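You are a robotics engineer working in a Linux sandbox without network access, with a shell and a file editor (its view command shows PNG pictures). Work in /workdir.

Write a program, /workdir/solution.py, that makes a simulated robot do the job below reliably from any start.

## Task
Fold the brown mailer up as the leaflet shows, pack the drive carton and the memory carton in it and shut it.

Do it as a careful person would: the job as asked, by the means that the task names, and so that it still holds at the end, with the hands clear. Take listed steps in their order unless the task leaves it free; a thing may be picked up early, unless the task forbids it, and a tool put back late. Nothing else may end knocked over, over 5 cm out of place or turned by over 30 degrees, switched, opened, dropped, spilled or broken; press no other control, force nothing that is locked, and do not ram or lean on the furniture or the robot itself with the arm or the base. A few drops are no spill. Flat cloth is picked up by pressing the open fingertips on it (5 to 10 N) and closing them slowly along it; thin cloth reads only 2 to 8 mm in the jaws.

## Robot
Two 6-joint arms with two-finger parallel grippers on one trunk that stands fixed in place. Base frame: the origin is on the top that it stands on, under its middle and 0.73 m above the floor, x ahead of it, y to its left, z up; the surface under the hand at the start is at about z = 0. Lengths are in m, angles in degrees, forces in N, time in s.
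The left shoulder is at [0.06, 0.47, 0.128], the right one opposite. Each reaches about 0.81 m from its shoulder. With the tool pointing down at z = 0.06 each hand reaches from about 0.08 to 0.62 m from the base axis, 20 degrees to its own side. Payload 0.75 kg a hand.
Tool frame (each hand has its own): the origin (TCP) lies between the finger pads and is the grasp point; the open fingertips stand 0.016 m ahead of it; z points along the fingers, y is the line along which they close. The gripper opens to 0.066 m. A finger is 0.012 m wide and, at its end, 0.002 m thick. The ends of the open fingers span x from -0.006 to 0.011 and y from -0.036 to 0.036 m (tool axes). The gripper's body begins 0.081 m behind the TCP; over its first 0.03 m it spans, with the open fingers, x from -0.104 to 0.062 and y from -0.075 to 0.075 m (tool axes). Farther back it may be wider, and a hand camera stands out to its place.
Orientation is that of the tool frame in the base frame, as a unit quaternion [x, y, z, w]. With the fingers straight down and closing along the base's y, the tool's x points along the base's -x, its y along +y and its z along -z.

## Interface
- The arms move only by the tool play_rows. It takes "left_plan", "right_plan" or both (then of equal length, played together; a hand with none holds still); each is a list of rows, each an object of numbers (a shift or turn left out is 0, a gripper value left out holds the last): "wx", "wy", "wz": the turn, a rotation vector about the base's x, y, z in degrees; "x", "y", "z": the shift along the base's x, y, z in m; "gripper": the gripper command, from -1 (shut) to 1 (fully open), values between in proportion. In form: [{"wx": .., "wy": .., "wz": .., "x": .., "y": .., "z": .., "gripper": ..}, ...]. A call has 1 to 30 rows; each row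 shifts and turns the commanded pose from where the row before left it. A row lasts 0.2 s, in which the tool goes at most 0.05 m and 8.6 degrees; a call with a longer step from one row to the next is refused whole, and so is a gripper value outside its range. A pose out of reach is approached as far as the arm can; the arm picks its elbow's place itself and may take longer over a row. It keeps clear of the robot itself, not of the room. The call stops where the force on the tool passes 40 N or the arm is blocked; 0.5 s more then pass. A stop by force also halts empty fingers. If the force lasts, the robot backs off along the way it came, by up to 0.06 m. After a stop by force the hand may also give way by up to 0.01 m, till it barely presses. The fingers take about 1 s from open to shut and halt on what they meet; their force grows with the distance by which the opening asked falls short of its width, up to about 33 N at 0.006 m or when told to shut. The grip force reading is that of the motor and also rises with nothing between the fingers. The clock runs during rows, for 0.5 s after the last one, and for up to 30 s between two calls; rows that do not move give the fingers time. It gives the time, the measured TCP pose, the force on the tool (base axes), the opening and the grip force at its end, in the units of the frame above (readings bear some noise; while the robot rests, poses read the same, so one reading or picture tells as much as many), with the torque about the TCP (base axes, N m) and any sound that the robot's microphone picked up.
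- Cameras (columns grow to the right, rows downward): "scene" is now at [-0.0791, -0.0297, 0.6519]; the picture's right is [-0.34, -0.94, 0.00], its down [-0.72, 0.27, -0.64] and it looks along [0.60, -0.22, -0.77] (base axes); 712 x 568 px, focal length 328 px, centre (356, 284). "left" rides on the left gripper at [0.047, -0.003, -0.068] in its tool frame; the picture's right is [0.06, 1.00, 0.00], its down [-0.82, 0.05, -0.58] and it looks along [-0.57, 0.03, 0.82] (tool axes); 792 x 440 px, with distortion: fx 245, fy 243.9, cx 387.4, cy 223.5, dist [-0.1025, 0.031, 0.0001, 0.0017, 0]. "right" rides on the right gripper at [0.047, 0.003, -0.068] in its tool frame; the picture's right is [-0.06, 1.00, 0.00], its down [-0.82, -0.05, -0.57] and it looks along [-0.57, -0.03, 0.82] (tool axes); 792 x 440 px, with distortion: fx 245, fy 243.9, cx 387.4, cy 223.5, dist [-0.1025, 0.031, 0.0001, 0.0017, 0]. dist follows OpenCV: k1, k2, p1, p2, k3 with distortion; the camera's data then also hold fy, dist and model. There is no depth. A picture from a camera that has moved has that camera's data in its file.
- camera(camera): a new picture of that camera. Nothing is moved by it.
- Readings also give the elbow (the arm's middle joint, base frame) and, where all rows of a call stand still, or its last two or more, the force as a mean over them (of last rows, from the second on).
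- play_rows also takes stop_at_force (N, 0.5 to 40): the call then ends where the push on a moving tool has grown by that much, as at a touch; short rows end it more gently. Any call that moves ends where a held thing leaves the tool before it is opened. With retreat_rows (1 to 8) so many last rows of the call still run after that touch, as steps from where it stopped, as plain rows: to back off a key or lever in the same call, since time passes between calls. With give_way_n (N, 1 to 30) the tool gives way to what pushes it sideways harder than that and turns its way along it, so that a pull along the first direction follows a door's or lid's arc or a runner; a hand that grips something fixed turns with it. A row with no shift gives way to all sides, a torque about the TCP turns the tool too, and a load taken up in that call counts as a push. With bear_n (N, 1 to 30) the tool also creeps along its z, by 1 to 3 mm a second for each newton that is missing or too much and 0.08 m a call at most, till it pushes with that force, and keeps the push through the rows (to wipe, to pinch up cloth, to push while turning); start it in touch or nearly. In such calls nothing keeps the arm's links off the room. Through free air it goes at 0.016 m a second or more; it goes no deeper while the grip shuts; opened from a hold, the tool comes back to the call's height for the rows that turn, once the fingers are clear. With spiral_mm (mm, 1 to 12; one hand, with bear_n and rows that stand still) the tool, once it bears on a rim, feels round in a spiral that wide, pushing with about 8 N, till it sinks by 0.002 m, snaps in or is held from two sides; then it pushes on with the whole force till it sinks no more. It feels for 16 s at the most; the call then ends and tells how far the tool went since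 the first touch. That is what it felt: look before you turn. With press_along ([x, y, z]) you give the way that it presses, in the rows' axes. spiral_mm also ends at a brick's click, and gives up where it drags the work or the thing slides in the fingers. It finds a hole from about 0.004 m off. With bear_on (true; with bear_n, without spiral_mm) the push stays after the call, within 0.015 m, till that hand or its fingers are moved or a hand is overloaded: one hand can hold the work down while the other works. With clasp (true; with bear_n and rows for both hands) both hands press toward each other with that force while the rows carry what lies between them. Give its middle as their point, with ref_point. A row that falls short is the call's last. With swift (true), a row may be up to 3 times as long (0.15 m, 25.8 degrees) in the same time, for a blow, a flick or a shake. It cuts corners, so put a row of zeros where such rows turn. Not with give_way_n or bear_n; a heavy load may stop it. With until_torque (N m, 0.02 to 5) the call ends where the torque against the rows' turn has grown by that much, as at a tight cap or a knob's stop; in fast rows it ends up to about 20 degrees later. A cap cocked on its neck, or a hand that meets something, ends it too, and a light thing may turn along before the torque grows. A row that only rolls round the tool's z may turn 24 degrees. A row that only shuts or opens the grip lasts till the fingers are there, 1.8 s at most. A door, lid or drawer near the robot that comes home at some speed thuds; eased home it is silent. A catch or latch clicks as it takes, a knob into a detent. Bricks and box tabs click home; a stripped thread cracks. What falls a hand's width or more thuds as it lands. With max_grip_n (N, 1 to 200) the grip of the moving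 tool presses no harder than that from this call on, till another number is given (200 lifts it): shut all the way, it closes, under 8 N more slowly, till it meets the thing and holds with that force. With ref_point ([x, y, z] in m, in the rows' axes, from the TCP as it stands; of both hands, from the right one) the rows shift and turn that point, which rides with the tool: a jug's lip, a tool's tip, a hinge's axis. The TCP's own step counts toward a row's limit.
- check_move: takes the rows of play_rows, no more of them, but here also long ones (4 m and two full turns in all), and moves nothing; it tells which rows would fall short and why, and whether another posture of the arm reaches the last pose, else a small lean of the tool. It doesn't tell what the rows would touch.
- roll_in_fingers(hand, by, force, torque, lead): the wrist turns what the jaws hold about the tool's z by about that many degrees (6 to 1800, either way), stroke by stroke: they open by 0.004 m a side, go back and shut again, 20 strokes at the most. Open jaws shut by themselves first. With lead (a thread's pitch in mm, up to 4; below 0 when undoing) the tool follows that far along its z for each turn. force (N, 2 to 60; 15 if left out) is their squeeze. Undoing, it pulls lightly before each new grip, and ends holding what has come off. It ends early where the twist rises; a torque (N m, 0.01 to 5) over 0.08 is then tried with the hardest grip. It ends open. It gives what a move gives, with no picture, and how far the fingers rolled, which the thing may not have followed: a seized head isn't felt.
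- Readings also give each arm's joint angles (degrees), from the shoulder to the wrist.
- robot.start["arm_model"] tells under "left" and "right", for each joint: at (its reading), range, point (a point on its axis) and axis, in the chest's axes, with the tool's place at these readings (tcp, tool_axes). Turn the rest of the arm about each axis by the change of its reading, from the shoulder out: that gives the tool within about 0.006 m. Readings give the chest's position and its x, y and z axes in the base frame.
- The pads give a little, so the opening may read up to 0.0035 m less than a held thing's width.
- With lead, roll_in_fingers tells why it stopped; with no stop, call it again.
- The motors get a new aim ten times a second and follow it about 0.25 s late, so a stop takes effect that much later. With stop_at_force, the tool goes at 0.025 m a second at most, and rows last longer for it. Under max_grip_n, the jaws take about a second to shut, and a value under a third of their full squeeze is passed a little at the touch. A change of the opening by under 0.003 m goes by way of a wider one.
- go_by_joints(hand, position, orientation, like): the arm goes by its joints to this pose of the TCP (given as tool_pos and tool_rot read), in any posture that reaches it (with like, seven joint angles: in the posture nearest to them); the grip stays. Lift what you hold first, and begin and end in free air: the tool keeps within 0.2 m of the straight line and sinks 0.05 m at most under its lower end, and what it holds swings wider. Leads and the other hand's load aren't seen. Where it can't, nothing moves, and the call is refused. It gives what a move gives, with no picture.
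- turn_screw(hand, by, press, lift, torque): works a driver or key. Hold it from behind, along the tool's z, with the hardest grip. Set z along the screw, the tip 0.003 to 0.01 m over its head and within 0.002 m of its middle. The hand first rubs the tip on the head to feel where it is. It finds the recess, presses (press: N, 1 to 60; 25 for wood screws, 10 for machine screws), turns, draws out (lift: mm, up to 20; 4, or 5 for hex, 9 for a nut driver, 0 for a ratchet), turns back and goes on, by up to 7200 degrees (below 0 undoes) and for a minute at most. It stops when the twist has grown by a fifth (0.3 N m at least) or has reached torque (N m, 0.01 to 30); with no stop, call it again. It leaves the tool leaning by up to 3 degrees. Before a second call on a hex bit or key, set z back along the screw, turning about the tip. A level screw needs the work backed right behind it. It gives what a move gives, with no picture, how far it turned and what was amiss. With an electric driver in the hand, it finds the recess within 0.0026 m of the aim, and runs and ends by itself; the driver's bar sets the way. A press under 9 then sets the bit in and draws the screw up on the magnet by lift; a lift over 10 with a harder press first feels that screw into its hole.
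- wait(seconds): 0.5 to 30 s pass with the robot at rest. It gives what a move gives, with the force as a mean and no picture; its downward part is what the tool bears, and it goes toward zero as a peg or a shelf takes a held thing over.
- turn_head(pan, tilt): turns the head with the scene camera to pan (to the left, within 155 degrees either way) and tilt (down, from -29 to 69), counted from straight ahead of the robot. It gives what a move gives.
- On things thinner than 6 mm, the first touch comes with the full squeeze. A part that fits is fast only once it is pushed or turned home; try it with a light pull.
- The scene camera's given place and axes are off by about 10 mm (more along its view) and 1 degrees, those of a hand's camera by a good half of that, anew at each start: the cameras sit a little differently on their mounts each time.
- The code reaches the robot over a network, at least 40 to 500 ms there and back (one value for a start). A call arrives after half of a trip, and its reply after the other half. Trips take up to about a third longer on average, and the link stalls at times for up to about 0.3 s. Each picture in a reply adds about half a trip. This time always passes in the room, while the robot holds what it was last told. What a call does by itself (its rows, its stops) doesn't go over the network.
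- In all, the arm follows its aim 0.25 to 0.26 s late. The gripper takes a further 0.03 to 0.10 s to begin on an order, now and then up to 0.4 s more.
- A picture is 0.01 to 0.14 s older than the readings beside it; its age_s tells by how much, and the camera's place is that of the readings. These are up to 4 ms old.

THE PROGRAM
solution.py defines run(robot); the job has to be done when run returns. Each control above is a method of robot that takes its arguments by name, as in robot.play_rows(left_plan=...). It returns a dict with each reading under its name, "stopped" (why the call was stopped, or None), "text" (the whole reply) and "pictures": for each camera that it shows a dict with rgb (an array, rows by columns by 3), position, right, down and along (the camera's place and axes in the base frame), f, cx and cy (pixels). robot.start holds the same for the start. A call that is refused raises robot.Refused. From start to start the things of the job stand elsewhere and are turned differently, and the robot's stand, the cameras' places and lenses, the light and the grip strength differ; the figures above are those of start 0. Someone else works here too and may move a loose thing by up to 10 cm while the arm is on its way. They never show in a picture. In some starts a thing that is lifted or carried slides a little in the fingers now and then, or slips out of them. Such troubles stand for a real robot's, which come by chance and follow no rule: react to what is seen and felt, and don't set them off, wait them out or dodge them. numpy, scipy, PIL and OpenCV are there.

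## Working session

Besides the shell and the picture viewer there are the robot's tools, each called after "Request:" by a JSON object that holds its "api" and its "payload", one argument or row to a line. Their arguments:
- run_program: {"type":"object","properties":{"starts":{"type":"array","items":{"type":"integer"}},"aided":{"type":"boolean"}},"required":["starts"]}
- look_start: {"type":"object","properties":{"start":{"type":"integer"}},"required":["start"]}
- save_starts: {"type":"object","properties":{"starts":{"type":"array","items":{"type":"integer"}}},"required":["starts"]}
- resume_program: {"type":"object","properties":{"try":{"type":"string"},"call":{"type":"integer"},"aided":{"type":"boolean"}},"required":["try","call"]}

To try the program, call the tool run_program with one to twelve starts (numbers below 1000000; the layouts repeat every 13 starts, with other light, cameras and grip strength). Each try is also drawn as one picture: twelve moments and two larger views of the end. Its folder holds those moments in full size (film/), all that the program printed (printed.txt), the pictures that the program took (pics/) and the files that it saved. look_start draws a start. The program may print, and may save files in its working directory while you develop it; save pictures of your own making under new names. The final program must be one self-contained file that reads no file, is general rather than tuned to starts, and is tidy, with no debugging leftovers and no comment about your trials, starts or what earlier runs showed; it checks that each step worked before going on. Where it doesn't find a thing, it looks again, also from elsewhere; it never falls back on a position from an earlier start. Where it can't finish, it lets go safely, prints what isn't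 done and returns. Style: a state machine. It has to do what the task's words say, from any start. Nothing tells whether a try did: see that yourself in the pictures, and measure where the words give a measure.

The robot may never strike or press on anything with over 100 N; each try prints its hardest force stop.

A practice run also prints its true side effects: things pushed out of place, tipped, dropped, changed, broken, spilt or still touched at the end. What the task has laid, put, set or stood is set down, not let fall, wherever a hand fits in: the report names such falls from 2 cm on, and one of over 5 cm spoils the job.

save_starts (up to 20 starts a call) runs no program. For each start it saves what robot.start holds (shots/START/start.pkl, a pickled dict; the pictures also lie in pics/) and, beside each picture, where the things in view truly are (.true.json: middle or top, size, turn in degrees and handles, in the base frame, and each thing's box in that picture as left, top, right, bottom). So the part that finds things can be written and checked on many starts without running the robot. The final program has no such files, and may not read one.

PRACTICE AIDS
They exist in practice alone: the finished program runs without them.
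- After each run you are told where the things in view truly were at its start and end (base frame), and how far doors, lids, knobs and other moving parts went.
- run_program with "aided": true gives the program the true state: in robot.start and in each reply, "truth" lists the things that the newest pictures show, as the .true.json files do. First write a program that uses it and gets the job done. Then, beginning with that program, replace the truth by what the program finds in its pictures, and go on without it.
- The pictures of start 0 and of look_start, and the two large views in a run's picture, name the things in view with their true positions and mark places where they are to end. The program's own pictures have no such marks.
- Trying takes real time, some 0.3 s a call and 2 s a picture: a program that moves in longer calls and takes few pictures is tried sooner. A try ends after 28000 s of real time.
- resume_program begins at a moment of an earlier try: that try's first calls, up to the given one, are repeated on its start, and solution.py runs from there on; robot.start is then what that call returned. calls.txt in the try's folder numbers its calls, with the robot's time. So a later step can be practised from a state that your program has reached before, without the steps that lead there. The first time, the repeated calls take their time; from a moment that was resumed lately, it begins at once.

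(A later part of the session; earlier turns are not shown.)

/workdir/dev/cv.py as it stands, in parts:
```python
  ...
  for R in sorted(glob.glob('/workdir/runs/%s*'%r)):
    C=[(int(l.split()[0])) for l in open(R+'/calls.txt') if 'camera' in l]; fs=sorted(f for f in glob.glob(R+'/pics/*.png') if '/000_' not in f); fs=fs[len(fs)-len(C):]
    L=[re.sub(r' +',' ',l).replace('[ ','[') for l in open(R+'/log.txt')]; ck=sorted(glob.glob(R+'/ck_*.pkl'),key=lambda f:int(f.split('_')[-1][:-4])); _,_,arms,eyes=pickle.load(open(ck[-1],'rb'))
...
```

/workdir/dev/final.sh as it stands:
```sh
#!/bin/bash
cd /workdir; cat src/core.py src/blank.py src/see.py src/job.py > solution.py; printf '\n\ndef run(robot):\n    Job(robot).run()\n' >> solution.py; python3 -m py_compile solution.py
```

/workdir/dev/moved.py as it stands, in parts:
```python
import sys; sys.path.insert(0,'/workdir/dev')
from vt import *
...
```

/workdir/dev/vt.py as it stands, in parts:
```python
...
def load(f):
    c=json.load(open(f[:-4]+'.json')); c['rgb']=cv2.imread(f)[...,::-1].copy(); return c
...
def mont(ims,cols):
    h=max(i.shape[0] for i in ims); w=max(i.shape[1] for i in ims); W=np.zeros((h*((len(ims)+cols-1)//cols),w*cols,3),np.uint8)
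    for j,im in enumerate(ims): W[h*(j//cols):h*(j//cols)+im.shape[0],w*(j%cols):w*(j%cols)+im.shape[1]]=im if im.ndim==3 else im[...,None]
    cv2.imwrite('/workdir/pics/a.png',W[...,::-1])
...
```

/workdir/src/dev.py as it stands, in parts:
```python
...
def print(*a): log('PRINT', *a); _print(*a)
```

Request:
{"api": "run_program", "payload": {
  "starts": [118,119,120,121,122,123],
  "aided": true
}}

```text
start 118: the program ran to its end; ended at 953 s after 394 calls; force stops 0; side effects: none; picture: runs/106_start118/film.png
truly, at the start (base frame, m): brown mailer middle [0.221, 0.018, 0.002], turned 58.0 degrees; drive carton middle [0.23, -0.295, 0.013], turned -134.0 degrees; brown mailer inside top [0.218, 0.02, 0.003], turned 58.0 degrees; memory carton middle [0.302, -0.365, 0.013], turned -134.0 degrees; brown mailer front wall middle [0.298, -0.03, 0.002], turned to 0.0 degrees (shut 90.0, open 0.0); brown mailer right front ear middle [0.361, 0.074, 0.002], turned to -0.0 degrees (shut 90.0, open 0.0); brown mailer right outer wall middle [0.29, 0.128, 0.002], turned to -0.0 degrees (shut 90.0, open 0.0); brown mailer left front ear middle [0.232, -0.132, 0.002], turned to -0.0 degrees (shut 90.0, open 0.0); brown mailer right wall top middle [0.309, 0.158, 0.002], turned to 0.0 degrees (shut 90.0, open 0.0); brown mailer back wall middle [0.144, 0.067, 0.002], turned to -0.0 degrees (shut 90.0, open 0.0); brown mailer left outer wall middle [0.152, -0.092, 0.002], turned to -0.0 degrees (shut 90.0, open 0.0); brown mailer right back ear middle [0.21, 0.168, 0.002], turned to 0.0 degrees (shut 90.0, open 0.0); brown mailer right inner wall middle [0.327, 0.187, 0.002], turned to 0.0 degrees (shut 90.0, open 0.0); brown mailer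 left wall top middle [0.133, -0.121, 0.002], turned to 0.0 degrees (shut 90.0, open 0.0); brown mailer left back ear middle [0.081, -0.037, 0.002], turned to 0.0 degrees (shut 90.0, open 0.0); brown mailer left inner wall middle [0.115, -0.15, 0.002], turned to 0.0 degrees (shut 90.0, open 0.0)
truly, at the end (base frame, m): brown mailer middle [0.244, 0.004, 0.002], turned 77.0 degrees; order tray middle [0.268, -0.332, 0.006], turned -135.0 degrees; brown mailer right wall top middle [0.265, 0.097, 0.065], turned to 79.8 degrees (shut 90.0, open 0.0); brown mailer right outer wall middle [0.266, 0.1, 0.033], turned to 89.6 degrees (shut 90.0, open 0.0); brown mailer left wall top middle [0.223, -0.088, 0.065], turned to 80.9 degrees (shut 90.0, open 0.0); brown mailer right inner wall middle [0.264, 0.094, 0.035], turned to 99.4 degrees (shut 90.0, open 0.0); brown mailer right front ear middle [0.301, 0.089, 0.035], turned to 89.7 degrees (shut 90.0, open 0.0); brown mailer left front ear middle [0.258, -0.096, 0.035], turned to 89.8 degrees (shut 90.0, open 0.0); brown mailer left outer wall middle [0.222, -0.092, 0.033], turned to 89.6 degrees (shut 90.0, open 0.0); brown mailer left inner wall middle [0.224, -0.085, 0.035], turned to 98.3 degrees (shut 90.0, open 0.0); brown mailer lid middle [0.24, 0.005, 0.062], turned to 95.0 degrees (shut 90.0, open 0.0); brown mailer back wall middle [0.185, 0.018, 0.033], turned to 87.3 degrees (shut 90.0, open 0.0); brown mailer front wall middle [0.305, -0.009, 0.033], turned to 83.3 degrees (shut 90.0, open 0.0); brown mailer tuck flap middle [0.297, -0.008, 0.032], turned to 84.0 degrees (shut 90.0, open 0.0)
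truly, parts that move: brown mailer front wall turns from 90 (shut) to 0 (open) degrees: 0 at the start, 0 to 89.4 on the way, 83.3 at the end; brown mailer right front ear turns from 90 (shut) to 0 (open) degrees: -0 at the start, -0 to 151.7 on the way, 89.7 at the end; brown mailer right outer wall turns from 90 (shut) to 0 (open) degrees: -0 at the start, -7.3 to 90.5 on the way, 89.6 at the end; brown mailer left front ear turns from 90 (shut) to 0 (open) degrees: -0 at the start, -0 to 164.6 on the way, 89.8 at the end; brown mailer right wall top turns from 90 (shut) to 0 (open) degrees: 0 at the start, 0 to 89.1 on the way, 79.8 at the end; brown mailer back wall turns from 90 (shut) to 0 (open) degrees: -0 at the start, -0 to 119.3 on the way, 87.3 at the end; brown mailer left outer wall turns from 90 (shut) to 0 (open) degrees: -0 at the start, -0.3 to 90.5 on the way, 89.6 at the end; brown mailer right back ear turns from 90 (shut) to 0 (open) degrees: 0 at the start, 0 to 165.2 on the way, 89.5 at the end
press_tabs: the tabs of a side wall do not click
The mailer is folded, packed and shut.

start 119: the program ran to its end; ended at 976 s after 422 calls; force stops 0; side effects: none; picture: runs/106_start119/film.png
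truly, at the start (base frame, m): brown mailer middle [0.324, 0.054, 0.002], turned 74.0 degrees; drive carton middle [0.316, -0.419, 0.013], turned 103.0 degrees; brown mailer inside top [0.32, 0.056, 0.003], turned 74.0 degrees; memory carton middle [0.218, -0.441, 0.013], turned 103.0 degrees; brown mailer left outer wall middle [0.288, -0.071, 0.002], turned to -0.0 degrees (shut 90.0, open 0.0); brown mailer left back ear middle [0.205, -0.038, 0.002], turned to 0.0 degrees (shut 90.0, open 0.0); brown mailer back wall middle [0.236, 0.079, 0.002], turned to -0.0 degrees (shut 90.0, open 0.0); brown mailer left wall top middle [0.279, -0.104, 0.002], turned to 0.0 degrees (shut 90.0, open 0.0); brown mailer left front ear middle [0.376, -0.086, 0.002], turned to -0.0 degrees (shut 90.0, open 0.0); brown mailer front wall middle [0.41, 0.03, 0.002], turned to 0.0 degrees (shut 90.0, open 0.0); brown mailer left inner wall middle [0.269, -0.137, 0.002], turned to 0.0 degrees (shut 90.0, open 0.0); brown mailer left lid wing middle [0.12, -0.002, 0.002], turned to 0.0 degrees (shut 90.0, open 0.0); brown mailer lid middle [0.151, 0.104, 0.002], turned to -0.0 degrees (shut 90.0, open 0.0); brown mailer right outer wall middle [0.359, 0.18, 0.002], turned to -0.0 degrees (shut 90.0, open 0.0); brown mailer right back ear middle [0.271, 0.195, 0.002], turned to 0.0 degrees (shut 90.0, open 0.0); brown mailer right front ear middle [0.443, 0.147, 0.002], turned to -0.0 degrees (shut 90.0, open 0.0)
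truly, at the end (base frame, m): brown mailer middle [0.26, -0.005, 0.002], turned 79.0 degrees; brown mailer right wall top middle [0.277, 0.089, 0.065], turned to 79.4 degrees (shut 90.0, open 0.0); brown mailer left wall top middle [0.242, -0.098, 0.065], turned to 80.5 degrees (shut 90.0, open 0.0); order tray middle [0.267, -0.43, 0.006], turned 103.0 degrees; brown mailer right outer wall middle [0.278, 0.092, 0.033], turned to 89.6 degrees (shut 90.0, open 0.0); brown mailer left front ear middle [0.278, -0.105, 0.035], turned to 89.9 degrees (shut 90.0, open 0.0); brown mailer right inner wall middle [0.276, 0.085, 0.035], turned to 99.8 degrees (shut 90.0, open 0.0); brown mailer right front ear middle [0.313, 0.082, 0.035], turned to 89.8 degrees (shut 90.0, open 0.0); brown mailer left outer wall middle [0.242, -0.102, 0.033], turned to 89.6 degrees (shut 90.0, open 0.0); brown mailer left inner wall middle [0.243, -0.095, 0.035], turned to 98.8 degrees (shut 90.0, open 0.0); brown mailer lid middle [0.256, -0.004, 0.062], turned to 94.1 degrees (shut 90.0, open 0.0); brown mailer front wall middle [0.321, -0.016, 0.033], turned to 83.2 degrees (shut 90.0, open 0.0); brown mailer tuck flap middle [0.314, -0.015, 0.032], turned to 85.0 degrees (shut 90.0, open 0.0); brown mailer back wall middle [0.201, 0.006, 0.033], turned to 88.2 degrees (shut 90.0, open 0.0)
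truly, parts that move: brown mailer left outer wall turns from 90 (shut) to 0 (open) degrees: -0 at the start, -0.2 to 90.5 on the way, 89.6 at the end; brown mailer left back ear turns from 90 (shut) to 0 (open) degrees: 0 at the start, 0 to 147 on the way, 89.5 at the end; brown mailer back wall turns from 90 (shut) to 0 (open) degrees: -0 at the start, -0 to 128.7 on the way, 88.2 at the end; brown mailer left wall top turns from 90 (shut) to 0 (open) degrees: 0 at the start, 0 to 99 on the way, 80.5 at the end; brown mailer left front ear turns from 90 (shut) to 0 (open) degrees: -0 at the start, -0 to 163.9 on the way, 89.9 at the end; brown mailer front wall turns from 90 (shut) to 0 (open) degrees: 0 at the start, 0 to 89.2 on the way, 83.2 at the end; brown mailer left inner wall turns from 90 (shut) to 0 (open) degrees: 0 at the start, 0 to 109.4 on the way, 98.8 at the end; brown mailer left lid wing turns from 90 (shut) to 0 (open) degrees: 0 at the start, 0 to 93.9 on the way, 89 at the end
press_tabs: the tabs of a side wall do not click
fetch: the memory carton has been moved
The mailer is folded, packed and shut.

start 120: the program ran to its end; ended at 884 s after 384 calls; force stops 0; side effects: none; picture: runs/106_start120/film.png
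truly, at the start (base frame, m): brown mailer middle [0.349, 0.031, 0.002], turned 109.0 degrees; drive carton middle [0.272, -0.437, 0.013], turned 27.0 degrees; brown mailer inside top [0.345, 0.029, 0.003], turned 109.0 degrees; memory carton middle [0.228, -0.347, 0.013], turned 27.0 degrees; brown mailer back wall middle [0.263, 0.002, 0.002], turned to -0.0 degrees (shut 90.0, open 0.0); brown mailer right back ear middle [0.226, 0.117, 0.002], turned to 0.0 degrees (shut 90.0, open 0.0); brown mailer lid middle [0.179, -0.027, 0.002], turned to -0.0 degrees (shut 90.0, open 0.0); brown mailer left back ear middle [0.303, -0.113, 0.002], turned to 0.0 degrees (shut 90.0, open 0.0); brown mailer right outer wall middle [0.307, 0.154, 0.002], turned to -0.0 degrees (shut 90.0, open 0.0); brown mailer front wall middle [0.434, 0.06, 0.002], turned to 0.0 degrees (shut 90.0, open 0.0); brown mailer left outer wall middle [0.39, -0.092, 0.002], turned to -0.0 degrees (shut 90.0, open 0.0); brown mailer right lid wing middle [0.143, 0.078, 0.002], turned to 0.0 degrees (shut 90.0, open 0.0); brown mailer right wall top middle [0.296, 0.187, 0.002], turned to 0.0 degrees (shut 90.0, open 0.0); brown mailer left lid wing middle [0.213, -0.131, 0.002], turned to 0.0 degrees (shut 90.0, open 0.0); order tray middle [0.25, -0.392, 0.006], turned 27.0 degrees; brown mailer left wall top middle [0.402, -0.126, 0.002], turned to 0.0 degrees (shut 90.0, open 0.0)
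truly, at the end (base frame, m): brown mailer middle [0.257, 0.006, 0.002], turned 79.0 degrees; brown mailer right wall top middle [0.275, 0.099, 0.065], turned to 80.7 degrees (shut 90.0, open 0.0); order tray middle [0.25, -0.392, 0.006], turned 27.0 degrees; brown mailer right outer wall middle [0.276, 0.102, 0.033], turned to 89.6 degrees (shut 90.0, open 0.0); brown mailer left wall top middle [0.239, -0.088, 0.065], turned to 79.6 degrees (shut 90.0, open 0.0); brown mailer right inner wall middle [0.275, 0.095, 0.035], turned to 98.5 degrees (shut 90.0, open 0.0); brown mailer right front ear middle [0.311, 0.092, 0.035], turned to 89.8 degrees (shut 90.0, open 0.0); brown mailer left front ear middle [0.275, -0.095, 0.035], turned to 89.8 degrees (shut 90.0, open 0.0); brown mailer left outer wall middle [0.238, -0.091, 0.033], turned to 89.6 degrees (shut 90.0, open 0.0); brown mailer left inner wall middle [0.24, -0.084, 0.035], turned to 99.6 degrees (shut 90.0, open 0.0); brown mailer lid middle [0.252, 0.007, 0.062], turned to 95.2 degrees (shut 90.0, open 0.0); brown mailer back wall middle [0.198, 0.017, 0.033], turned to 87.1 degrees (shut 90.0, open 0.0); brown mailer front wall middle [0.319, -0.006, 0.033], turned to 83.3 degrees (shut 90.0, open 0.0); brown mailer tuck flap middle [0.31, -0.005, 0.032], turned to 83.8 degrees (shut 90.0, open 0.0)
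truly, parts that move: brown mailer back wall turns from 90 (shut) to 0 (open) degrees: -0 at the start, -0 to 127 on the way, 87.1 at the end; brown mailer right back ear turns from 90 (shut) to 0 (open) degrees: 0 at the start, 0 to 165.5 on the way, 89.5 at the end; brown mailer lid turns from 90 (shut) to 0 (open) degrees: -0 at the start, -4.3 to 95.2 on the way, 95.2 at the end; brown mailer left back ear turns from 90 (shut) to 0 (open) degrees: 0 at the start, 0 to 152.2 on the way, 89.5 at the end; brown mailer right outer wall turns from 90 (shut) to 0 (open) degrees: -0 at the start, -6.9 to 90.5 on the way, 89.6 at the end; brown mailer front wall turns from 90 (shut) to 0 (open) degrees: 0 at the start, 0 to 89.2 on the way, 83.3 at the end; brown mailer left outer wall turns from 90 (shut) to 0 (open) degrees: -0 at the start, -4.2 to 90.5 on the way, 89.6 at the end; brown mailer right lid wing turns from 90 (shut) to 0 (open) degrees: 0 at the start, -0.4 to 93 on the way, 89 at the end
press_tabs: the tabs of a side wall do not click
The mailer is folded, packed and shut.

start 121: the program ran to its end; ended at 866 s after 387 calls; force stops 0; side effects: none; picture: runs/106_start121/film.png
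truly, at the start (base frame, m): brown mailer middle [0.24, 0.087, 0.002], turned 93.0 degrees; drive carton middle [0.236, -0.3, 0.013], turned -154.0 degrees; brown mailer inside top [0.236, 0.087, 0.003], turned 93.0 degrees; memory carton middle [0.28, -0.39, 0.013], turned -154.0 degrees; brown mailer left front ear middle [0.336, -0.029, 0.002], turned to -0.0 degrees (shut 90.0, open 0.0); brown mailer left outer wall middle [0.247, -0.043, 0.002], turned to -0.0 degrees (shut 90.0, open 0.0); brown mailer left wall top middle [0.249, -0.077, 0.002], turned to 0.0 degrees (shut 90.0, open 0.0); brown mailer front wall middle [0.33, 0.092, 0.002], turned to 0.0 degrees (shut 90.0, open 0.0); order tray middle [0.258, -0.345, 0.006], turned -154.0 degrees; brown mailer left inner wall middle [0.251, -0.112, 0.002], turned to 0.0 degrees (shut 90.0, open 0.0); brown mailer left back ear middle [0.158, -0.039, 0.002], turned to 0.0 degrees (shut 90.0, open 0.0); brown mailer back wall middle [0.149, 0.082, 0.002], turned to -0.0 degrees (shut 90.0, open 0.0); brown mailer right front ear middle [0.322, 0.213, 0.002], turned to -0.0 degrees (shut 90.0, open 0.0); brown mailer right outer wall middle [0.232, 0.217, 0.002], turned to -0.0 degrees (shut 90.0, open 0.0); brown mailer left lid wing middle [0.066, -0.033, 0.002], turned to 0.0 degrees (shut 90.0, open 0.0); brown mailer lid middle [0.061, 0.077, 0.002], turned to -0.0 degrees (shut 90.0, open 0.0)
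truly, at the end (base frame, m): brown mailer middle [0.241, 0.003, 0.002], turned 74.0 degrees; order tray middle [0.258, -0.345, 0.006], turned -154.0 degrees; brown mailer right wall top middle [0.268, 0.095, 0.065], turned to 79.9 degrees (shut 90.0, open 0.0); brown mailer right outer wall middle [0.268, 0.098, 0.033], turned to 89.6 degrees (shut 90.0, open 0.0); brown mailer left wall top middle [0.215, -0.088, 0.065], turned to 82.5 degrees (shut 90.0, open 0.0); brown mailer right inner wall middle [0.266, 0.091, 0.035], turned to 99.3 degrees (shut 90.0, open 0.0); brown mailer left front ear middle [0.25, -0.098, 0.035], turned to 89.8 degrees (shut 90.0, open 0.0); brown mailer right front ear middle [0.302, 0.084, 0.035], turned to 89.6 degrees (shut 90.0, open 0.0); brown mailer left outer wall middle [0.214, -0.091, 0.033], turned to 89.6 degrees (shut 90.0, open 0.0); brown mailer left inner wall middle [0.216, -0.085, 0.034], turned to 96.8 degrees (shut 90.0, open 0.0); brown mailer left lid wing middle [0.212, -0.079, 0.039], turned to 89.0 degrees (shut 90.0, open 0.0); brown mailer lid middle [0.237, 0.004, 0.062], turned to 94.8 degrees (shut 90.0, open 0.0); brown mailer front wall middle [0.301, -0.014, 0.033], turned to 83.4 degrees (shut 90.0, open 0.0); brown mailer tuck flap middle [0.293, -0.012, 0.032], turned to 84.2 degrees (shut 90.0, open 0.0); brown mailer back wall middle [0.183, 0.02, 0.033], turned to 87.5 degrees (shut 90.0, open 0.0)
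truly, parts that move: brown mailer left front ear turns from 90 (shut) to 0 (open) degrees: -0 at the start, -1.4 to 164.6 on the way, 89.8 at the end; brown mailer left outer wall turns from 90 (shut) to 0 (open) degrees: -0 at the start, -0.3 to 90.5 on the way, 89.6 at the end; brown mailer left wall top turns from 90 (shut) to 0 (open) degrees: 0 at the start, 0 to 99.2 on the way, 82.5 at the end; brown mailer front wall turns from 90 (shut) to 0 (open) degrees: 0 at the start, 0 to 89.2 on the way, 83.4 at the end; brown mailer left inner wall turns from 90 (shut) to 0 (open) degrees: 0 at the start, 0 to 108.6 on the way, 96.8 at the end; brown mailer left back ear turns from 90 (shut) to 0 (open) degrees: 0 at the start, 0 to 148 on the way, 89.5 at the end; brown mailer back wall turns from 90 (shut) to 0 (open) degrees: -0 at the start, -0.1 to 126.5 on the way, 87.5 at the end; brown mailer right front ear turns from 90 (shut) to 0 (open) degrees: -0 at the start, -0 to 146.1 on the way, 89.6 at the end
press_tabs: the tabs of a side wall do not click
The mailer is folded, packed and shut.

start 122: the program ran to its end; ended at 853 s after 392 calls; force stops 0; side effects: none; picture: runs/106_start122/film.png
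truly, at the start (base frame, m): brown mailer middle [0.293, 0.042, 0.002], turned 109.0 degrees; drive carton middle [0.312, -0.38, 0.013], turned 166.0 degrees; brown mailer inside top [0.289, 0.041, 0.003], turned 109.0 degrees; memory carton middle [0.288, -0.477, 0.013], turned 166.0 degrees; order tray middle [0.3, -0.429, 0.006], turned 166.0 degrees; brown mailer right front ear middle [0.338, 0.186, 0.002], turned to -0.0 degrees (shut 90.0, open 0.0); brown mailer right inner wall middle [0.229, 0.231, 0.002], turned to 0.0 degrees (shut 90.0, open 0.0); brown mailer left inner wall middle [0.356, -0.146, 0.002], turned to 0.0 degrees (shut 90.0, open 0.0); brown mailer right wall top middle [0.24, 0.199, 0.002], turned to 0.0 degrees (shut 90.0, open 0.0); brown mailer right outer wall middle [0.251, 0.166, 0.002], turned to -0.0 degrees (shut 90.0, open 0.0); brown mailer left wall top middle [0.345, -0.114, 0.002], turned to 0.0 degrees (shut 90.0, open 0.0)
truly, at the end (base frame, m): brown mailer middle [0.242, 0.008, 0.002], turned 77.0 degrees; brown mailer right wall top middle [0.263, 0.101, 0.065], turned to 81.2 degrees (shut 90.0, open 0.0); brown mailer right outer wall middle [0.264, 0.104, 0.033], turned to 89.6 degrees (shut 90.0, open 0.0); brown mailer right inner wall middle [0.262, 0.097, 0.035], turned to 98.1 degrees (shut 90.0, open 0.0); order tray middle [0.3, -0.429, 0.006], turned 166.0 degrees; brown mailer left wall top middle [0.221, -0.085, 0.065], turned to 82.6 degrees (shut 90.0, open 0.0); brown mailer right front ear middle [0.298, 0.092, 0.035], turned to 89.6 degrees (shut 90.0, open 0.0); brown mailer left front ear middle [0.256, -0.093, 0.035], turned to 89.8 degrees (shut 90.0, open 0.0); brown mailer left outer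 wall middle [0.22, -0.088, 0.033], turned to 89.6 degrees (shut 90.0, open 0.0); brown mailer left inner wall middle [0.221, -0.081, 0.034], turned to 96.7 degrees (shut 90.0, open 0.0); brown mailer lid middle [0.238, 0.009, 0.062], turned to 94.2 degrees (shut 90.0, open 0.0); brown mailer back wall middle [0.183, 0.021, 0.033], turned to 88.1 degrees (shut 90.0, open 0.0); brown mailer front wall middle [0.303, -0.006, 0.033], turned to 83.4 degrees (shut 90.0, open 0.0); brown mailer tuck flap middle [0.295, -0.005, 0.032], turned to 84.9 degrees (shut 90.0, open 0.0)
truly, parts that move: brown mailer right front ear turns from 90 (shut) to 0 (open) degrees: -0 at the start, -0 to 148.6 on the way, 89.6 at the end; brown mailer right inner wall turns from 90 (shut) to 0 (open) degrees: 0 at the start, 0 to 106.4 on the way, 98.1 at the end; brown mailer left inner wall turns from 90 (shut) to 0 (open) degrees: 0 at the start, 0 to 109.7 on the way, 96.7 at the end; brown mailer right wall top turns from 90 (shut) to 0 (open) degrees: 0 at the start, 0 to 90.5 on the way, 81.2 at the end; brown mailer right outer wall turns from 90 (shut) to 0 (open) degrees: -0 at the start, -6 to 90.5 on the way, 89.6 at the end; brown mailer left wall top turns from 90 (shut) to 0 (open) degrees: 0 at the start, 0 to 98.6 on the way, 82.6 at the end; brown mailer left back ear turns from 90 (shut) to 0 (open) degrees: 0 at the start, 0 to 150.4 on the way, 89.5 at the end; brown mailer right back ear turns from 90 (shut) to 0 (open) degrees: 0 at the start, 0 to 166.3 on the way, 89.5 at the end
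press_tabs: the tabs of a side wall do not click
The mailer is folded, packed and shut.

start 123: the program ran to its end; ended at 1000 s after 411 calls; force stops 0; side effects: none; picture: runs/106_start123/film.png
truly, at the start (base frame, m): brown mailer middle [0.252, 0.035, 0.002], turned 128.0 degrees; drive carton middle [0.238, -0.41, 0.013], turned 0.0 degrees; brown mailer inside top [0.249, 0.033, 0.003], turned 128.0 degrees; memory carton middle [0.238, -0.31, 0.013], turned 0.0 degrees; order tray middle [0.238, -0.36, 0.006], turned 0.0 degrees; brown mailer left inner wall middle [0.376, -0.121, 0.002], turned to 0.0 degrees (shut 90.0, open 0.0); brown mailer right front ear middle [0.247, 0.185, 0.002], turned to -0.0 degrees (shut 90.0, open 0.0); brown mailer left wall top middle [0.355, -0.094, 0.002], turned to 0.0 degrees (shut 90.0, open 0.0); brown mailer left back ear middle [0.258, -0.115, 0.002], turned to 0.0 degrees (shut 90.0, open 0.0); brown mailer left lid wing middle [0.18, -0.163, 0.002], turned to 0.0 degrees (shut 90.0, open 0.0)
truly, at the end (base frame, m): brown mailer middle [0.239, 0.005, 0.002], turned 78.0 degrees; order tray middle [0.238, -0.36, 0.006], turned 0.0 degrees; brown mailer right wall top middle [0.259, 0.098, 0.065], turned to 81.2 degrees (shut 90.0, open 0.0); brown mailer right outer wall middle [0.259, 0.101, 0.033], turned to 89.6 degrees (shut 90.0, open 0.0); brown mailer left wall top middle [0.219, -0.088, 0.065], turned to 85.9 degrees (shut 90.0, open 0.0); brown mailer right inner wall middle [0.258, 0.094, 0.035], turned to 98.1 degrees (shut 90.0, open 0.0); brown mailer right front ear middle [0.294, 0.09, 0.034], turned to 89.5 degrees (shut 90.0, open 0.0); brown mailer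 left front ear middle [0.254, -0.095, 0.034], turned to 89.8 degrees (shut 90.0, open 0.0); brown mailer left outer wall middle [0.218, -0.091, 0.033], turned to 89.5 degrees (shut 90.0, open 0.0); brown mailer left inner wall middle [0.219, -0.084, 0.034], turned to 93.5 degrees (shut 90.0, open 0.0); brown mailer left lid wing middle [0.216, -0.08, 0.039], turned to 89.0 degrees (shut 90.0, open 0.0); brown mailer lid middle [0.235, 0.006, 0.062], turned to 94.2 degrees (shut 90.0, open 0.0); brown mailer front wall middle [0.3, -0.008, 0.033], turned to 83.6 degrees (shut 90.0, open 0.0); brown mailer tuck flap middle [0.292, -0.007, 0.032], turned to 84.9 degrees (shut 90.0, open 0.0); brown mailer back wall middle [0.18, 0.018, 0.033], turned to 88.1 degrees (shut 90.0, open 0.0)
truly, parts that move: brown mailer left inner wall turns from 90 (shut) to 0 (open) degrees: 0 at the start, 0 to 109.3 on the way, 93.5 at the end; brown mailer right front ear turns from 90 (shut) to 0 (open) degrees: -0 at the start, -0 to 151.7 on the way, 89.5 at the end; brown mailer left wall top turns from 90 (shut) to 0 (open) degrees: 0 at the start, 0 to 98.4 on the way, 85.9 at the end; brown mailer left back ear turns from 90 (shut) to 0 (open) degrees: 0 at the start, 0 to 150 on the way, 89.5 at the end; brown mailer left lid wing turns from 90 (shut) to 0 (open) degrees: 0 at the start, 0 to 96 on the way, 89 at the end; brown mailer right wall top turns from 90 (shut) to 0 (open) degrees: 0 at the start, 0 to 90.3 on the way, 81.2 at the end; brown mailer right inner wall turns from 90 (shut) to 0 (open) degrees: 0 at the start, 0 to 109.4 on the way, 98.1 at the end; brown mailer right outer wall turns from 90 (shut) to 0 (open) degrees: -0 at the start, -4.9 to 90.5 on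 the way, 89.6 at the end
press_tabs: the tabs of a side wall do not click
fetch: the memory carton has been moved
The mailer is folded, packed and shut.
```

```bash
cd /workdir && for s in 118 119 120 121 122 123; do echo "-- $s"; grep -E "deaf|heard|PRINT|!!|== (pick|take|recover|leave)" runs/106_start$s/log.txt | cut -c1-90 | tr '\n' '|' ; echo; done; grep -n -B12 -A14 "has been moved" runs/106_start119/log.txt | sed -E 's/  */ /g; s/\[ /[/g' | cut -c1-160;  grep -n -B8 -A12 "has been moved" runs/106_start123/log.txt | sed -E 's/  */ /g; s/\[ /[/g' | cut -c1-160
```

```text
-- 118
131 !! roll_inner+15 stopped in row 6 (right hand): the held thing left the tool [] [ 1.  |143 !! seat_tabs+8  ['heard: click, click']|192 !! seat_tabs+6  ['heard: click, click']|193 == leave_wall clock 522|deaf -1|PRINT press_tabs: the tabs of a side wall do not click|229 == recover clock 598|234 == pick_wall clock 607|238 == take_wall clock 619|271 == leave_wall clock 697|PRINT The mailer is folded, packed and shut.|
-- 119
152 !! seat_tabs+8  ['heard: click, click']|195 !! roll_inner+17 stopped in row 5 (left hand): the held thing left the tool [] [  1.4 |203 == leave_wall clock 524|deaf 1|214 !! press_tabs+6  ['heard: click, click']|PRINT press_tabs: the tabs of a side wall do not click|239 == recover clock 598|244 == pick_wall clock 607|248 == take_wall clock 620|280 == leave_wall clock 698|PRINT fetch: the memory carton has been moved|330 == recover clock 788|PRINT The mailer is folded, packed and shut.|
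-- 120
123 !! roll_inner+15 stopped in row 6 (right hand): the held thing left the tool [] [ 0.5 |130 !! roll_inner+18 stopped in row 8 (right hand): the held thing left the tool [] [0.2 0|137 !! hand_over+2  ['heard: click, click']|177 !! roll_inner+15 stopped in row 6 (left hand): the held thing left the tool [] [  1.6 |180 !! roll_inner+17 stopped in row 5 (left hand): the held thing left the tool [] [  3.3 |187 !! seat_tabs+6  ['heard: click, click']|188 == leave_wall clock 477|deaf -1|PRINT press_tabs: the tabs of a side wall do not click|226 == recover clock 551|231 == pick_wall clock 560|235 == take_wall clock 573|268 == leave_wall clock 648|PRINT The mailer is folded, packed and shut.|
-- 121
127 !! seat_tabs+6  ['heard: click, click']|170 !! roll_inner+18 stopped in row 8 (left hand): the held thing left the tool [] [-2.   |175 !! seat_tabs+6  ['heard: click, click']|176 == leave_wall clock 456|deaf 1|PRINT press_tabs: the tabs of a side wall do not click|214 == recover clock 529|219 == pick_wall clock 538|223 == take_wall clock 549|257 == leave_wall clock 621|PRINT The mailer is folded, packed and shut.|
-- 122
122 !! roll_inner+15 stopped in row 6 (right hand): the held thing left the tool [] [ 0.4 |133 !! seat_tabs+6  ['heard: click, click']|176 !! roll_inner+15 stopped in row 6 (left hand): the held thing left the tool [] [-0.4 -|187 !! seat_tabs+6  ['heard: click, click']|188 == leave_wall clock 451|deaf -1|PRINT press_tabs: the tabs of a side wall do not click|225 == recover clock 521|230 == pick_wall clock 530|234 == take_wall clock 542|265 == leave_wall clock 612|PRINT The mailer is folded, packed and shut.|
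-- 123
121 !! roll_inner+15 stopped in row 6 (right hand): the held thing left the tool [] [ 1.3 |132 !! seat_tabs+6  ['heard: click, click']|178 !! roll_inner+17 stopped in row 5 (left hand): the held thing left the tool [] [  1.8 |184 !! seat_tabs+6  ['heard: click, click']|185 == leave_wall clock 513|deaf 1|PRINT press_tabs: the tabs of a side wall do not click|220 == recover clock 592|225 == pick_wall clock 602|229 == take_wall clock 614|261 == leave_wall clock 692|PRINT fetch: the memory carton has been moved|319 == recover clock 796|PRINT The mailer is folded, packed and shut.|
287-319 share in_box+3 1.000
288-319 share in_box+4 1.000
289-320 mv stow+17 R[34 -174 146] e[-6 -4 -4] F[8 14 3] o59.4
290-320 == fetch clock 775
291-321 mv fetch+2 L[30 272 191] e[3 -3 1] F[-7 7 -4] o54.8 R[36 -293 193] e[-2 2 3] F[10 9 5] o59.4
292-322 look fetch+3 fit 1.31 (253 11 y-1.1 t0 l0 r0) err [2 0 0] [0 0 0]
293-325 mv fetch+11 R[-28 -435 134] e[-1 0 0] F[6 3 5] o65.6
294-326 share in_box+3 0.000
295-327 mv fetch+11 R[-29 -431 75] e[-1 0 1] F[2 -1 8] o65.6
296-328 share in_box+3 0.000
297-329 mv fetch+21 R[-28 -431 38] e[-1 0 0] F[2 0 8] o65.6
298-330 share fetch+23 0.208
299:PRINT fetch: the memory carton has been moved
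300-330 == recover clock 788
301-331 mv withdraw+7 L[33 266 193] e[3 -4 1] F[-9 6 -5] o54.8
302-332 mv withdraw+8 L[26 277 187] e[-1 2 -3] F[9 -9 2] o54.8
303-333 mv withdraw+7 R[-6 -427 164] e[5 1 -1] F[1 0 -8] o65.6
304-334 mv withdraw+8 R[41 -295 189] e[3 0 -1] F[-8 -9 -6] o65.6
305-335 look recover+25 fit 1.30 (252 11 y-1.1 t0 l0 r0) err [2 -1 0] [0 0 0]
306-335 == press_tabs clock 796
307-335 == fetch clock 796
308-336 mv fetch+2 L[30 273 194] e[2 -2 4] F[-5 4 -6] o54.8 R[38 -295 190] e[0 0 0] F[-4 -5 -7] o65.6
309-337 look fetch+3 fit 1.31 (253 11 y-1.0 t0 l0 r0) err [2 0 0] [0 0 0]
310-340 mv fetch+11 R[41 -415 132] e[0 0 -2] F[-10 -2 -4] o65.6
311-341 share in_box+3 0.000
312-342 mv fetch+11 R[41 -411 83] e[-1 0 2] F[2 0 7] o65.6
313-343 share in_box+3 0.000
273-305 mv fetch+2 L[-17 283 190] e[-2 -3 0] F[12 -4 3] o54.7 R[87 -273 191] e[-3 2 1] F[8 11 2] o60.3
274-306 look fetch+3 fit 1.22 (247 1 y-10.7 t0 l0 r0) err [1 -1 0] [0 0 1]
275-308 mv fetch+11 R[65 -302 135] e[1 -1 1] F[-1 0 6] o65.9
276-309 share in_box+3 0.000
277-313 mv fetch+11 R[66 -304 77] e[1 2 3] F[1 3 -10] o65.9
278-314 share in_box+3 0.000
279-318 mv fetch+21 R[69 -304 40] e[3 2 2] F[-3 -5 -5] o65.9
280-319 share fetch+23 0.000
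281:PRINT fetch: the memory carton has been moved
282-319 == recover clock 796
283-320 mv withdraw+7 L[-25 282 188] e[-5 -2 -1] F[11 -3 6] o54.7
284-321 mv withdraw+8 L[-14 284 192] e[2 -1 2] F[-10 3 -7] o54.7
285-322 mv withdraw+7 R[74 -301 165] e[5 3 1] F[4 1 -9] o65.9
286-323 mv withdraw+8 R[90 -271 190] e[0 3 0] F[0 2 -6] o65.9
287-324 look recover+25 fit 1.22 (247 1 y-10.7 t0 l0 r0) err [1 -1 0] [0 0 1]
288-324 == press_tabs clock 805
289-324 == fetch clock 805
290-325 mv fetch+2 L[-18 288 187] e[-2 2 -3] F[11 -4 3] o54.7 R[90 -278 187] e[0 -4 -3] F[9 9 4] o65.9
291-326 look fetch+3 fit 1.22 (247 2 y-10.7 t0 l0 r0) err [1 -1 0] [0 0 1]
292-328 mv fetch+11 R[107 -386 136] e[-2 0 2] F[-2 0 6] o65.9
293-329 share in_box+3 0.000
```

```bash
cd /workdir && cat dev/moved.py | head -20; python3 - <<'EOF'
import sys,glob; sys.path.insert(0,'/workdir/dev')
from vt import *
ims=[]
for R,ns in (('106_start119',(326,328,330,341)),('106_start123',(309,314,319,329))):
    R='runs/'+R; cams=[int(l.split()[0]) for l in open(R+'/calls.txt') if 'camera' in l]; fs=sorted(f for f in glob.glob(R+'/pics/*.png') if '/000_' not in f); fs=fs[len(fs)-len(cams):]
    for n in ns: f=fs[cams.index(n)]; print(n,f); ims.append(load(f)['rgb'][::2,::2])
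mont(ims,4)
EOF
```

```text
import sys; sys.path.insert(0,'/workdir/dev')
from vt import *
import re
from collections import namedtuple
C=namedtuple("C","hue length width height"); CS=[C(108,104,54,18),C(65,88,46,17)]
class V(S.View):
    def __init__(s,p): s.picture,s.rgb=p,p['rgb']; s.camera=S.camera_of(p)
for r in sys.argv[1:]:
  for R in sorted(glob.glob('/workdir/runs/%s*'%r)):
    fs=sorted(glob.glob(R+'/pics/*_scene.png'))[1:]; out=[]
    for c in CS:
        last=None; o=[]
        for f in fs[::2]:
            p=S.find_carton(V(load(f)),c,0.004)
            if p is None: continue
            q=np.r_[p[:2,3]*1e3,S.yaw_of(p)%180]
            if q[1]>-110: continue
            if last is None or np.abs(q-last)[:2].max()>15: o.append('%s:%d,%d,%d'%(f.split('/')[-1][:3],*q)); last=q
        out.append(' '.join(o))
    print(R.split('/')[-1].replace('_start','/'),' || '.join(out))
326 runs/106_start119/pics/350_right.png
328 runs/106_start119/pics/352_right.png
330 runs/106_start119/pics/354_right.png
341 runs/106_start119/pics/365_right.png
309 runs/106_start123/pics/333_right.png
314 runs/106_start123/pics/338_right.png
319 runs/106_start123/pics/343_right.png
329 runs/106_start123/pics/353_right.png
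```

View /workdir/pics/a.png

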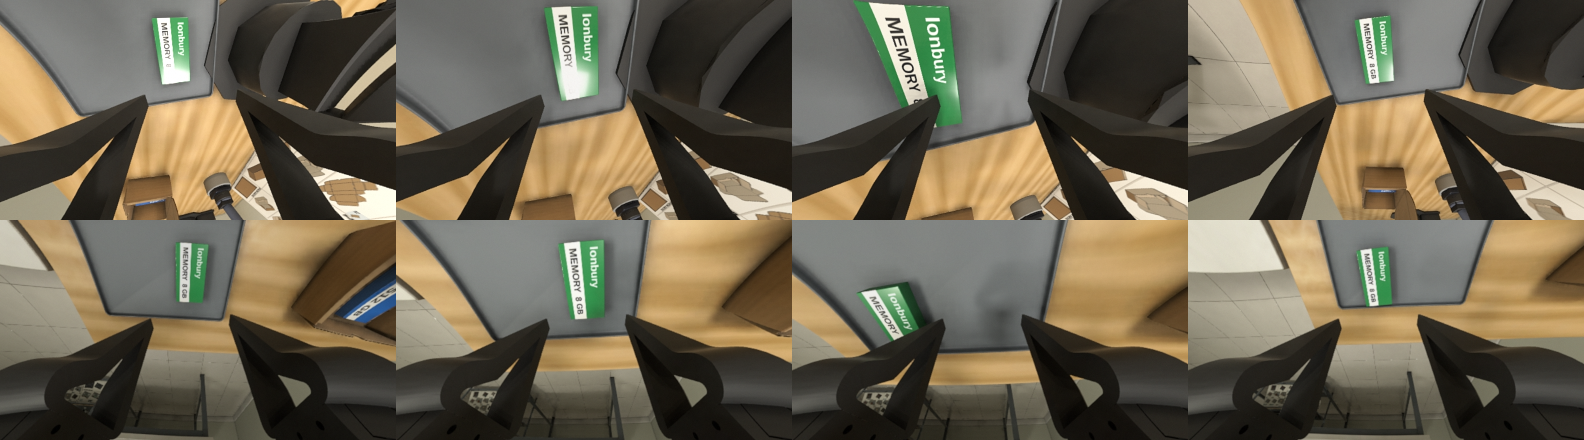

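```bash
cd /workdir && dev/final.sh && cp solution.py dev/final_107.py && python3 -m pyflakes solution.py 2>&1 | head; awk 'length>150' solution.py | wc -l; grep -nE "open\(|truth|pickle|start [0-9]|trial" solution.py; diff dev/final_103.py solution.py; tail -5 solution.py
```

```text
python3.13: No module named pyflakes
0
407c407,408
<         dark = soft_light < np.median(light[warm]) - np.where(warm, 1.1, 0.55)
---
>         shade = np.median(light[warm]) - soft_light
>         dark = shade > np.where(warm, 1.1, 0.55)
410,411c411
<         lit = warm & (soft_light > np.median(light[warm]) - 0.3)
<         self.brown = ~lit & (soft_warmth > np.median(soft_warmth[lit]) + 0.08)      # the card's outer face
---
>         self.brown = (shade > 0.1) & (soft_warmth > np.median(soft_warmth[warm & (shade < 0.3)]) + 0.08)    # the card's outer face
764a765
> WALL = {1: "left wall", -1: "right wall"}
829c830
<         self.to_do = ["front wall", "back wall", "right wall", "left wall", *CARTONS, "lid wings", "tuck flap", "lid"]
---
>         self.to_do = ["front wall", "back wall", WALL[-1], WALL[1], *CARTONS, "lid wings", "tuck flap", "lid"]
965c966
<             self.look(TIPPED, {"back": goal["tilt"]} if self.side < 0 else {})
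---
>             self.look(TIPPED, {"back": goal["tilt"]} if self.held_panel == "front" else {})
969a971,982
>     def is_raised(self):
>         return self.shape.get(("outer", self.side), 0) > 30
> 
>     def stays_rolled(self, side, spread, hands=()):
>         """Looks whether a side wall that no hand holds is still double, or has sprung open."""
>         self.look(spread, hands=hands, scan={("outer", side): (52, 90), ("top", side): (40, 80), ("inner", side): (60, 100)})
>         return self.shape["outer", side] > 75
> 
>     def watch_side(self, side):
>         """Brings a hand to where its camera sees that side of the box."""
>         self.rig.move({HAND[side]: self.at(side, (0, 205, 75), pointing(-90, 80))}, grip={HAND[side]: OPEN}, hold=2)
> 
1121c1134
<             self.rig.move({HAND[side]: self.at(side, (0, 205, 75), pointing(-90, 80))}, grip={HAND[side]: OPEN}, hold=2)
---
>             self.watch_side(side)
1150c1163
<         if self.side < 0:
---
>         if self.held_panel == "front":
1164c1177
<         return "roll_inner" if self.shape.get(("outer", self.side), 0) > 30 else "raise_side"
---
>         return "roll_inner" if self.is_raised() else "raise_side"
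1182c1195
<         require(self.shape["outer", side] > 30, f"the {hand} side wall does not stay up")
---
>         require(self.is_raised(), f"the {hand} side wall does not stay up")
1211c1224
<         self.tip(tilt=90, **({"front": 85} if side < 0 else {}))
---
>         self.tip(tilt=90, **({"front": 85} if self.held_panel == "front" else {}))
1221,1222c1234
<         if self.rig.clicks < clicks + 2:
<             self.loose = side
---
>         self.loose = side if self.rig.clicks < clicks + 2 else -side
1224c1236
<         return "hand_over" if side < 0 else "leave_wall"
---
>         return "hand_over" if self.held_panel == "front" else "leave_wall"
1237c1249
<         """The right hand takes the finished right wall, and stands the mailer up for its left side."""
---
>         """The right hand takes the finished right wall, and the left one lets go of the front wall."""
1241a1254,1255
>         self.holder, self.side = None, 1
>         self.done(WALL[-1])
1244,1251c1258
<         self.holder = None
<         self.look(HELD)
<         self.hold(-1, "floor")
<         self.carry(tilt=0, sink=2, x=309, y=0, yaw=0)
<         self.look(HELD)
<         self.done("right wall")
<         self.side = 1
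<         return "fold_ears"
---
>         return "stand_box"
1254,1259c1261,1271
<         """The right hand takes the finished right wall from above, and brings the box back to the middle."""
<         grip = lambda: self.at(-1, (-10, 94.5, 14), pointing(0, 120))
<         self.approach(lambda: {"right": [backed(grip(), 150), backed(grip(), 80)]}, STANDING, grip={"right": 0.045})
<         self.rig.place({"right": grip()}, speed=0.06, tolerance=0.003)
<         self.rig.move({}, grip={"right": 0}, hold=5)
<         require(0.006 < self.arms["right"].opening < 0.012, "the right wall is not gripped")
---
>         """A hand takes its finished side wall from above."""
>         side, hand = -self.side, HAND[-self.side]
>         grip = lambda: self.at(side, (-10, 94.5, 14), pointing(0, 120))
>         self.approach(lambda: {hand: [backed(grip(), 150), backed(grip(), 80)]}, STANDING, grip={hand: 0.045})
>         self.rig.place({hand: grip()}, speed=0.06, tolerance=0.003)
>         self.rig.move({}, grip={hand: 0}, hold=5)
>         require(0.006 < self.arms[hand].opening < 0.012, f"the {hand} wall is not gripped")
>         return "stand_box"
> 
>     def stand_box(self):
>         """The hand that has gripped a finished wall stands the box in the middle, for the work on its other side."""
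1261,1262c1273,1274
<         self.hold(-1, "floor")
<         if "left wall" not in self.to_do:
---
>         self.hold(-self.side, "floor")
>         if WALL[self.side] not in self.to_do:
1266c1278
<         return "fold_ears"
---
>         return "lay_back" if self.is_raised() else "fold_ears"
1269,1270c1281,1283
<         """The left hand backs off the finished left wall."""
<         self.rig.move({}, grip={"left": 0.055}, hold=2)
---
>         """The working hand backs off the wall that it has finished."""
>         side, hand = self.side, HAND[self.side]
>         self.rig.move({}, grip={hand: 0.055}, hold=2)
1272,1276c1285,1288
<         self.rig.move({"left": [self.over(1, (-5, 95, 35), -5, 28), self.over(1, (15, 95, 90), -5, 30)]}, speed=0.08)
<         self.rig.move({"left": [self.over(1, (25, 150, 95), -20, 40), self.over(1, (60, 230, 60), -50, 65)]}, speed=0.1)
<         self.look(HELD, scan={("outer", 1): (52, 90), ("top", 1): (40, 80), ("inner", 1): (60, 100)})
<         require(self.shape["outer", 1] > 75, "the left wall springs open")
<         self.done("left wall")
---
>         self.rig.move({hand: [self.over(side, (-5, 95, 35), -5, 28), self.over(side, (15, 95, 90), -5, 30)]}, speed=0.08)
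>         self.rig.move({hand: [self.over(side, (25, 150, 95), -20, 40), self.over(side, (60, 230, 60), -50, 65)]}, speed=0.1)
>         require(self.stays_rolled(side, HELD), f"the {hand} wall springs open")
>         self.done(WALL[side])
1280a1293
>         hand = self.holder
1282,1284c1295
<         self.rig.move({}, grip={"right": 0.055}, hold=3)
<         self.rig.move({"right": backed(self.arms["right"].tool, 80)}, speed=0.08)
<         self.rig.move({"right": self.at(-1, (60, 200, 150), pointing(-60, 75))})
---
>         self.rig.move({}, grip={hand: 0.055}, hold=3)
1285a1297,1298
>         self.rig.move({hand: backed(self.arms[hand].tool, 80)}, speed=0.08)
>         self.rig.move({hand: self.at(-self.side, (60, 200, 150), pointing(-60, 75))})
1293,1294c1306,1307
<             if self.rig.clicks < 4:
<                 hand, aside, above = HAND[side], (60, 190, 140), (x, 93, 105)
---
>             hand, aside, above, clicks = HAND[side], (60, 190, 140), (x, 93, 105), self.rig.clicks
>             if clicks < 4:
1298a1312,1313
>             if self.rig.clicks > clicks:
>                 self.loose = -side
1301a1317,1325
>     def pick_wall(self):
>         """Picks the wall to roll in again: the one that was not heard to click, unless the other has sprung open."""
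>         other = -self.loose
>         self.watch_side(other)
>         self.side = self.loose if self.stays_rolled(other, STANDING, [HAND[other]]) else other
>         self.to_do.insert(0, WALL[self.side])
>         self.park(other)
>         return "take_wall"
> 
1550,1551d1573
<             if self.failed in ("lay_back", "raise_side", "roll_inner", "hand_over", "leave_wall"):
<                 return "lay_back"
1553a1576,1577
>             if self.failed in ("lay_back", "raise_side") or self.is_raised():
>                 return "lay_back"
1557c1581
<         if "right wall" in self.to_do:
---
>         if all(wall in self.to_do for wall in WALL.values()):
1561c1585,1587
<         return "take_wall" if "left wall" in self.to_do else "press_tabs"
---
>         if WALL[self.side] in self.to_do:
>             return "take_wall"
>         return "pick_wall" if self.failed == "press_tabs" else "press_tabs"
        return "done"


def run(robot):
    Job(robot).run()
```

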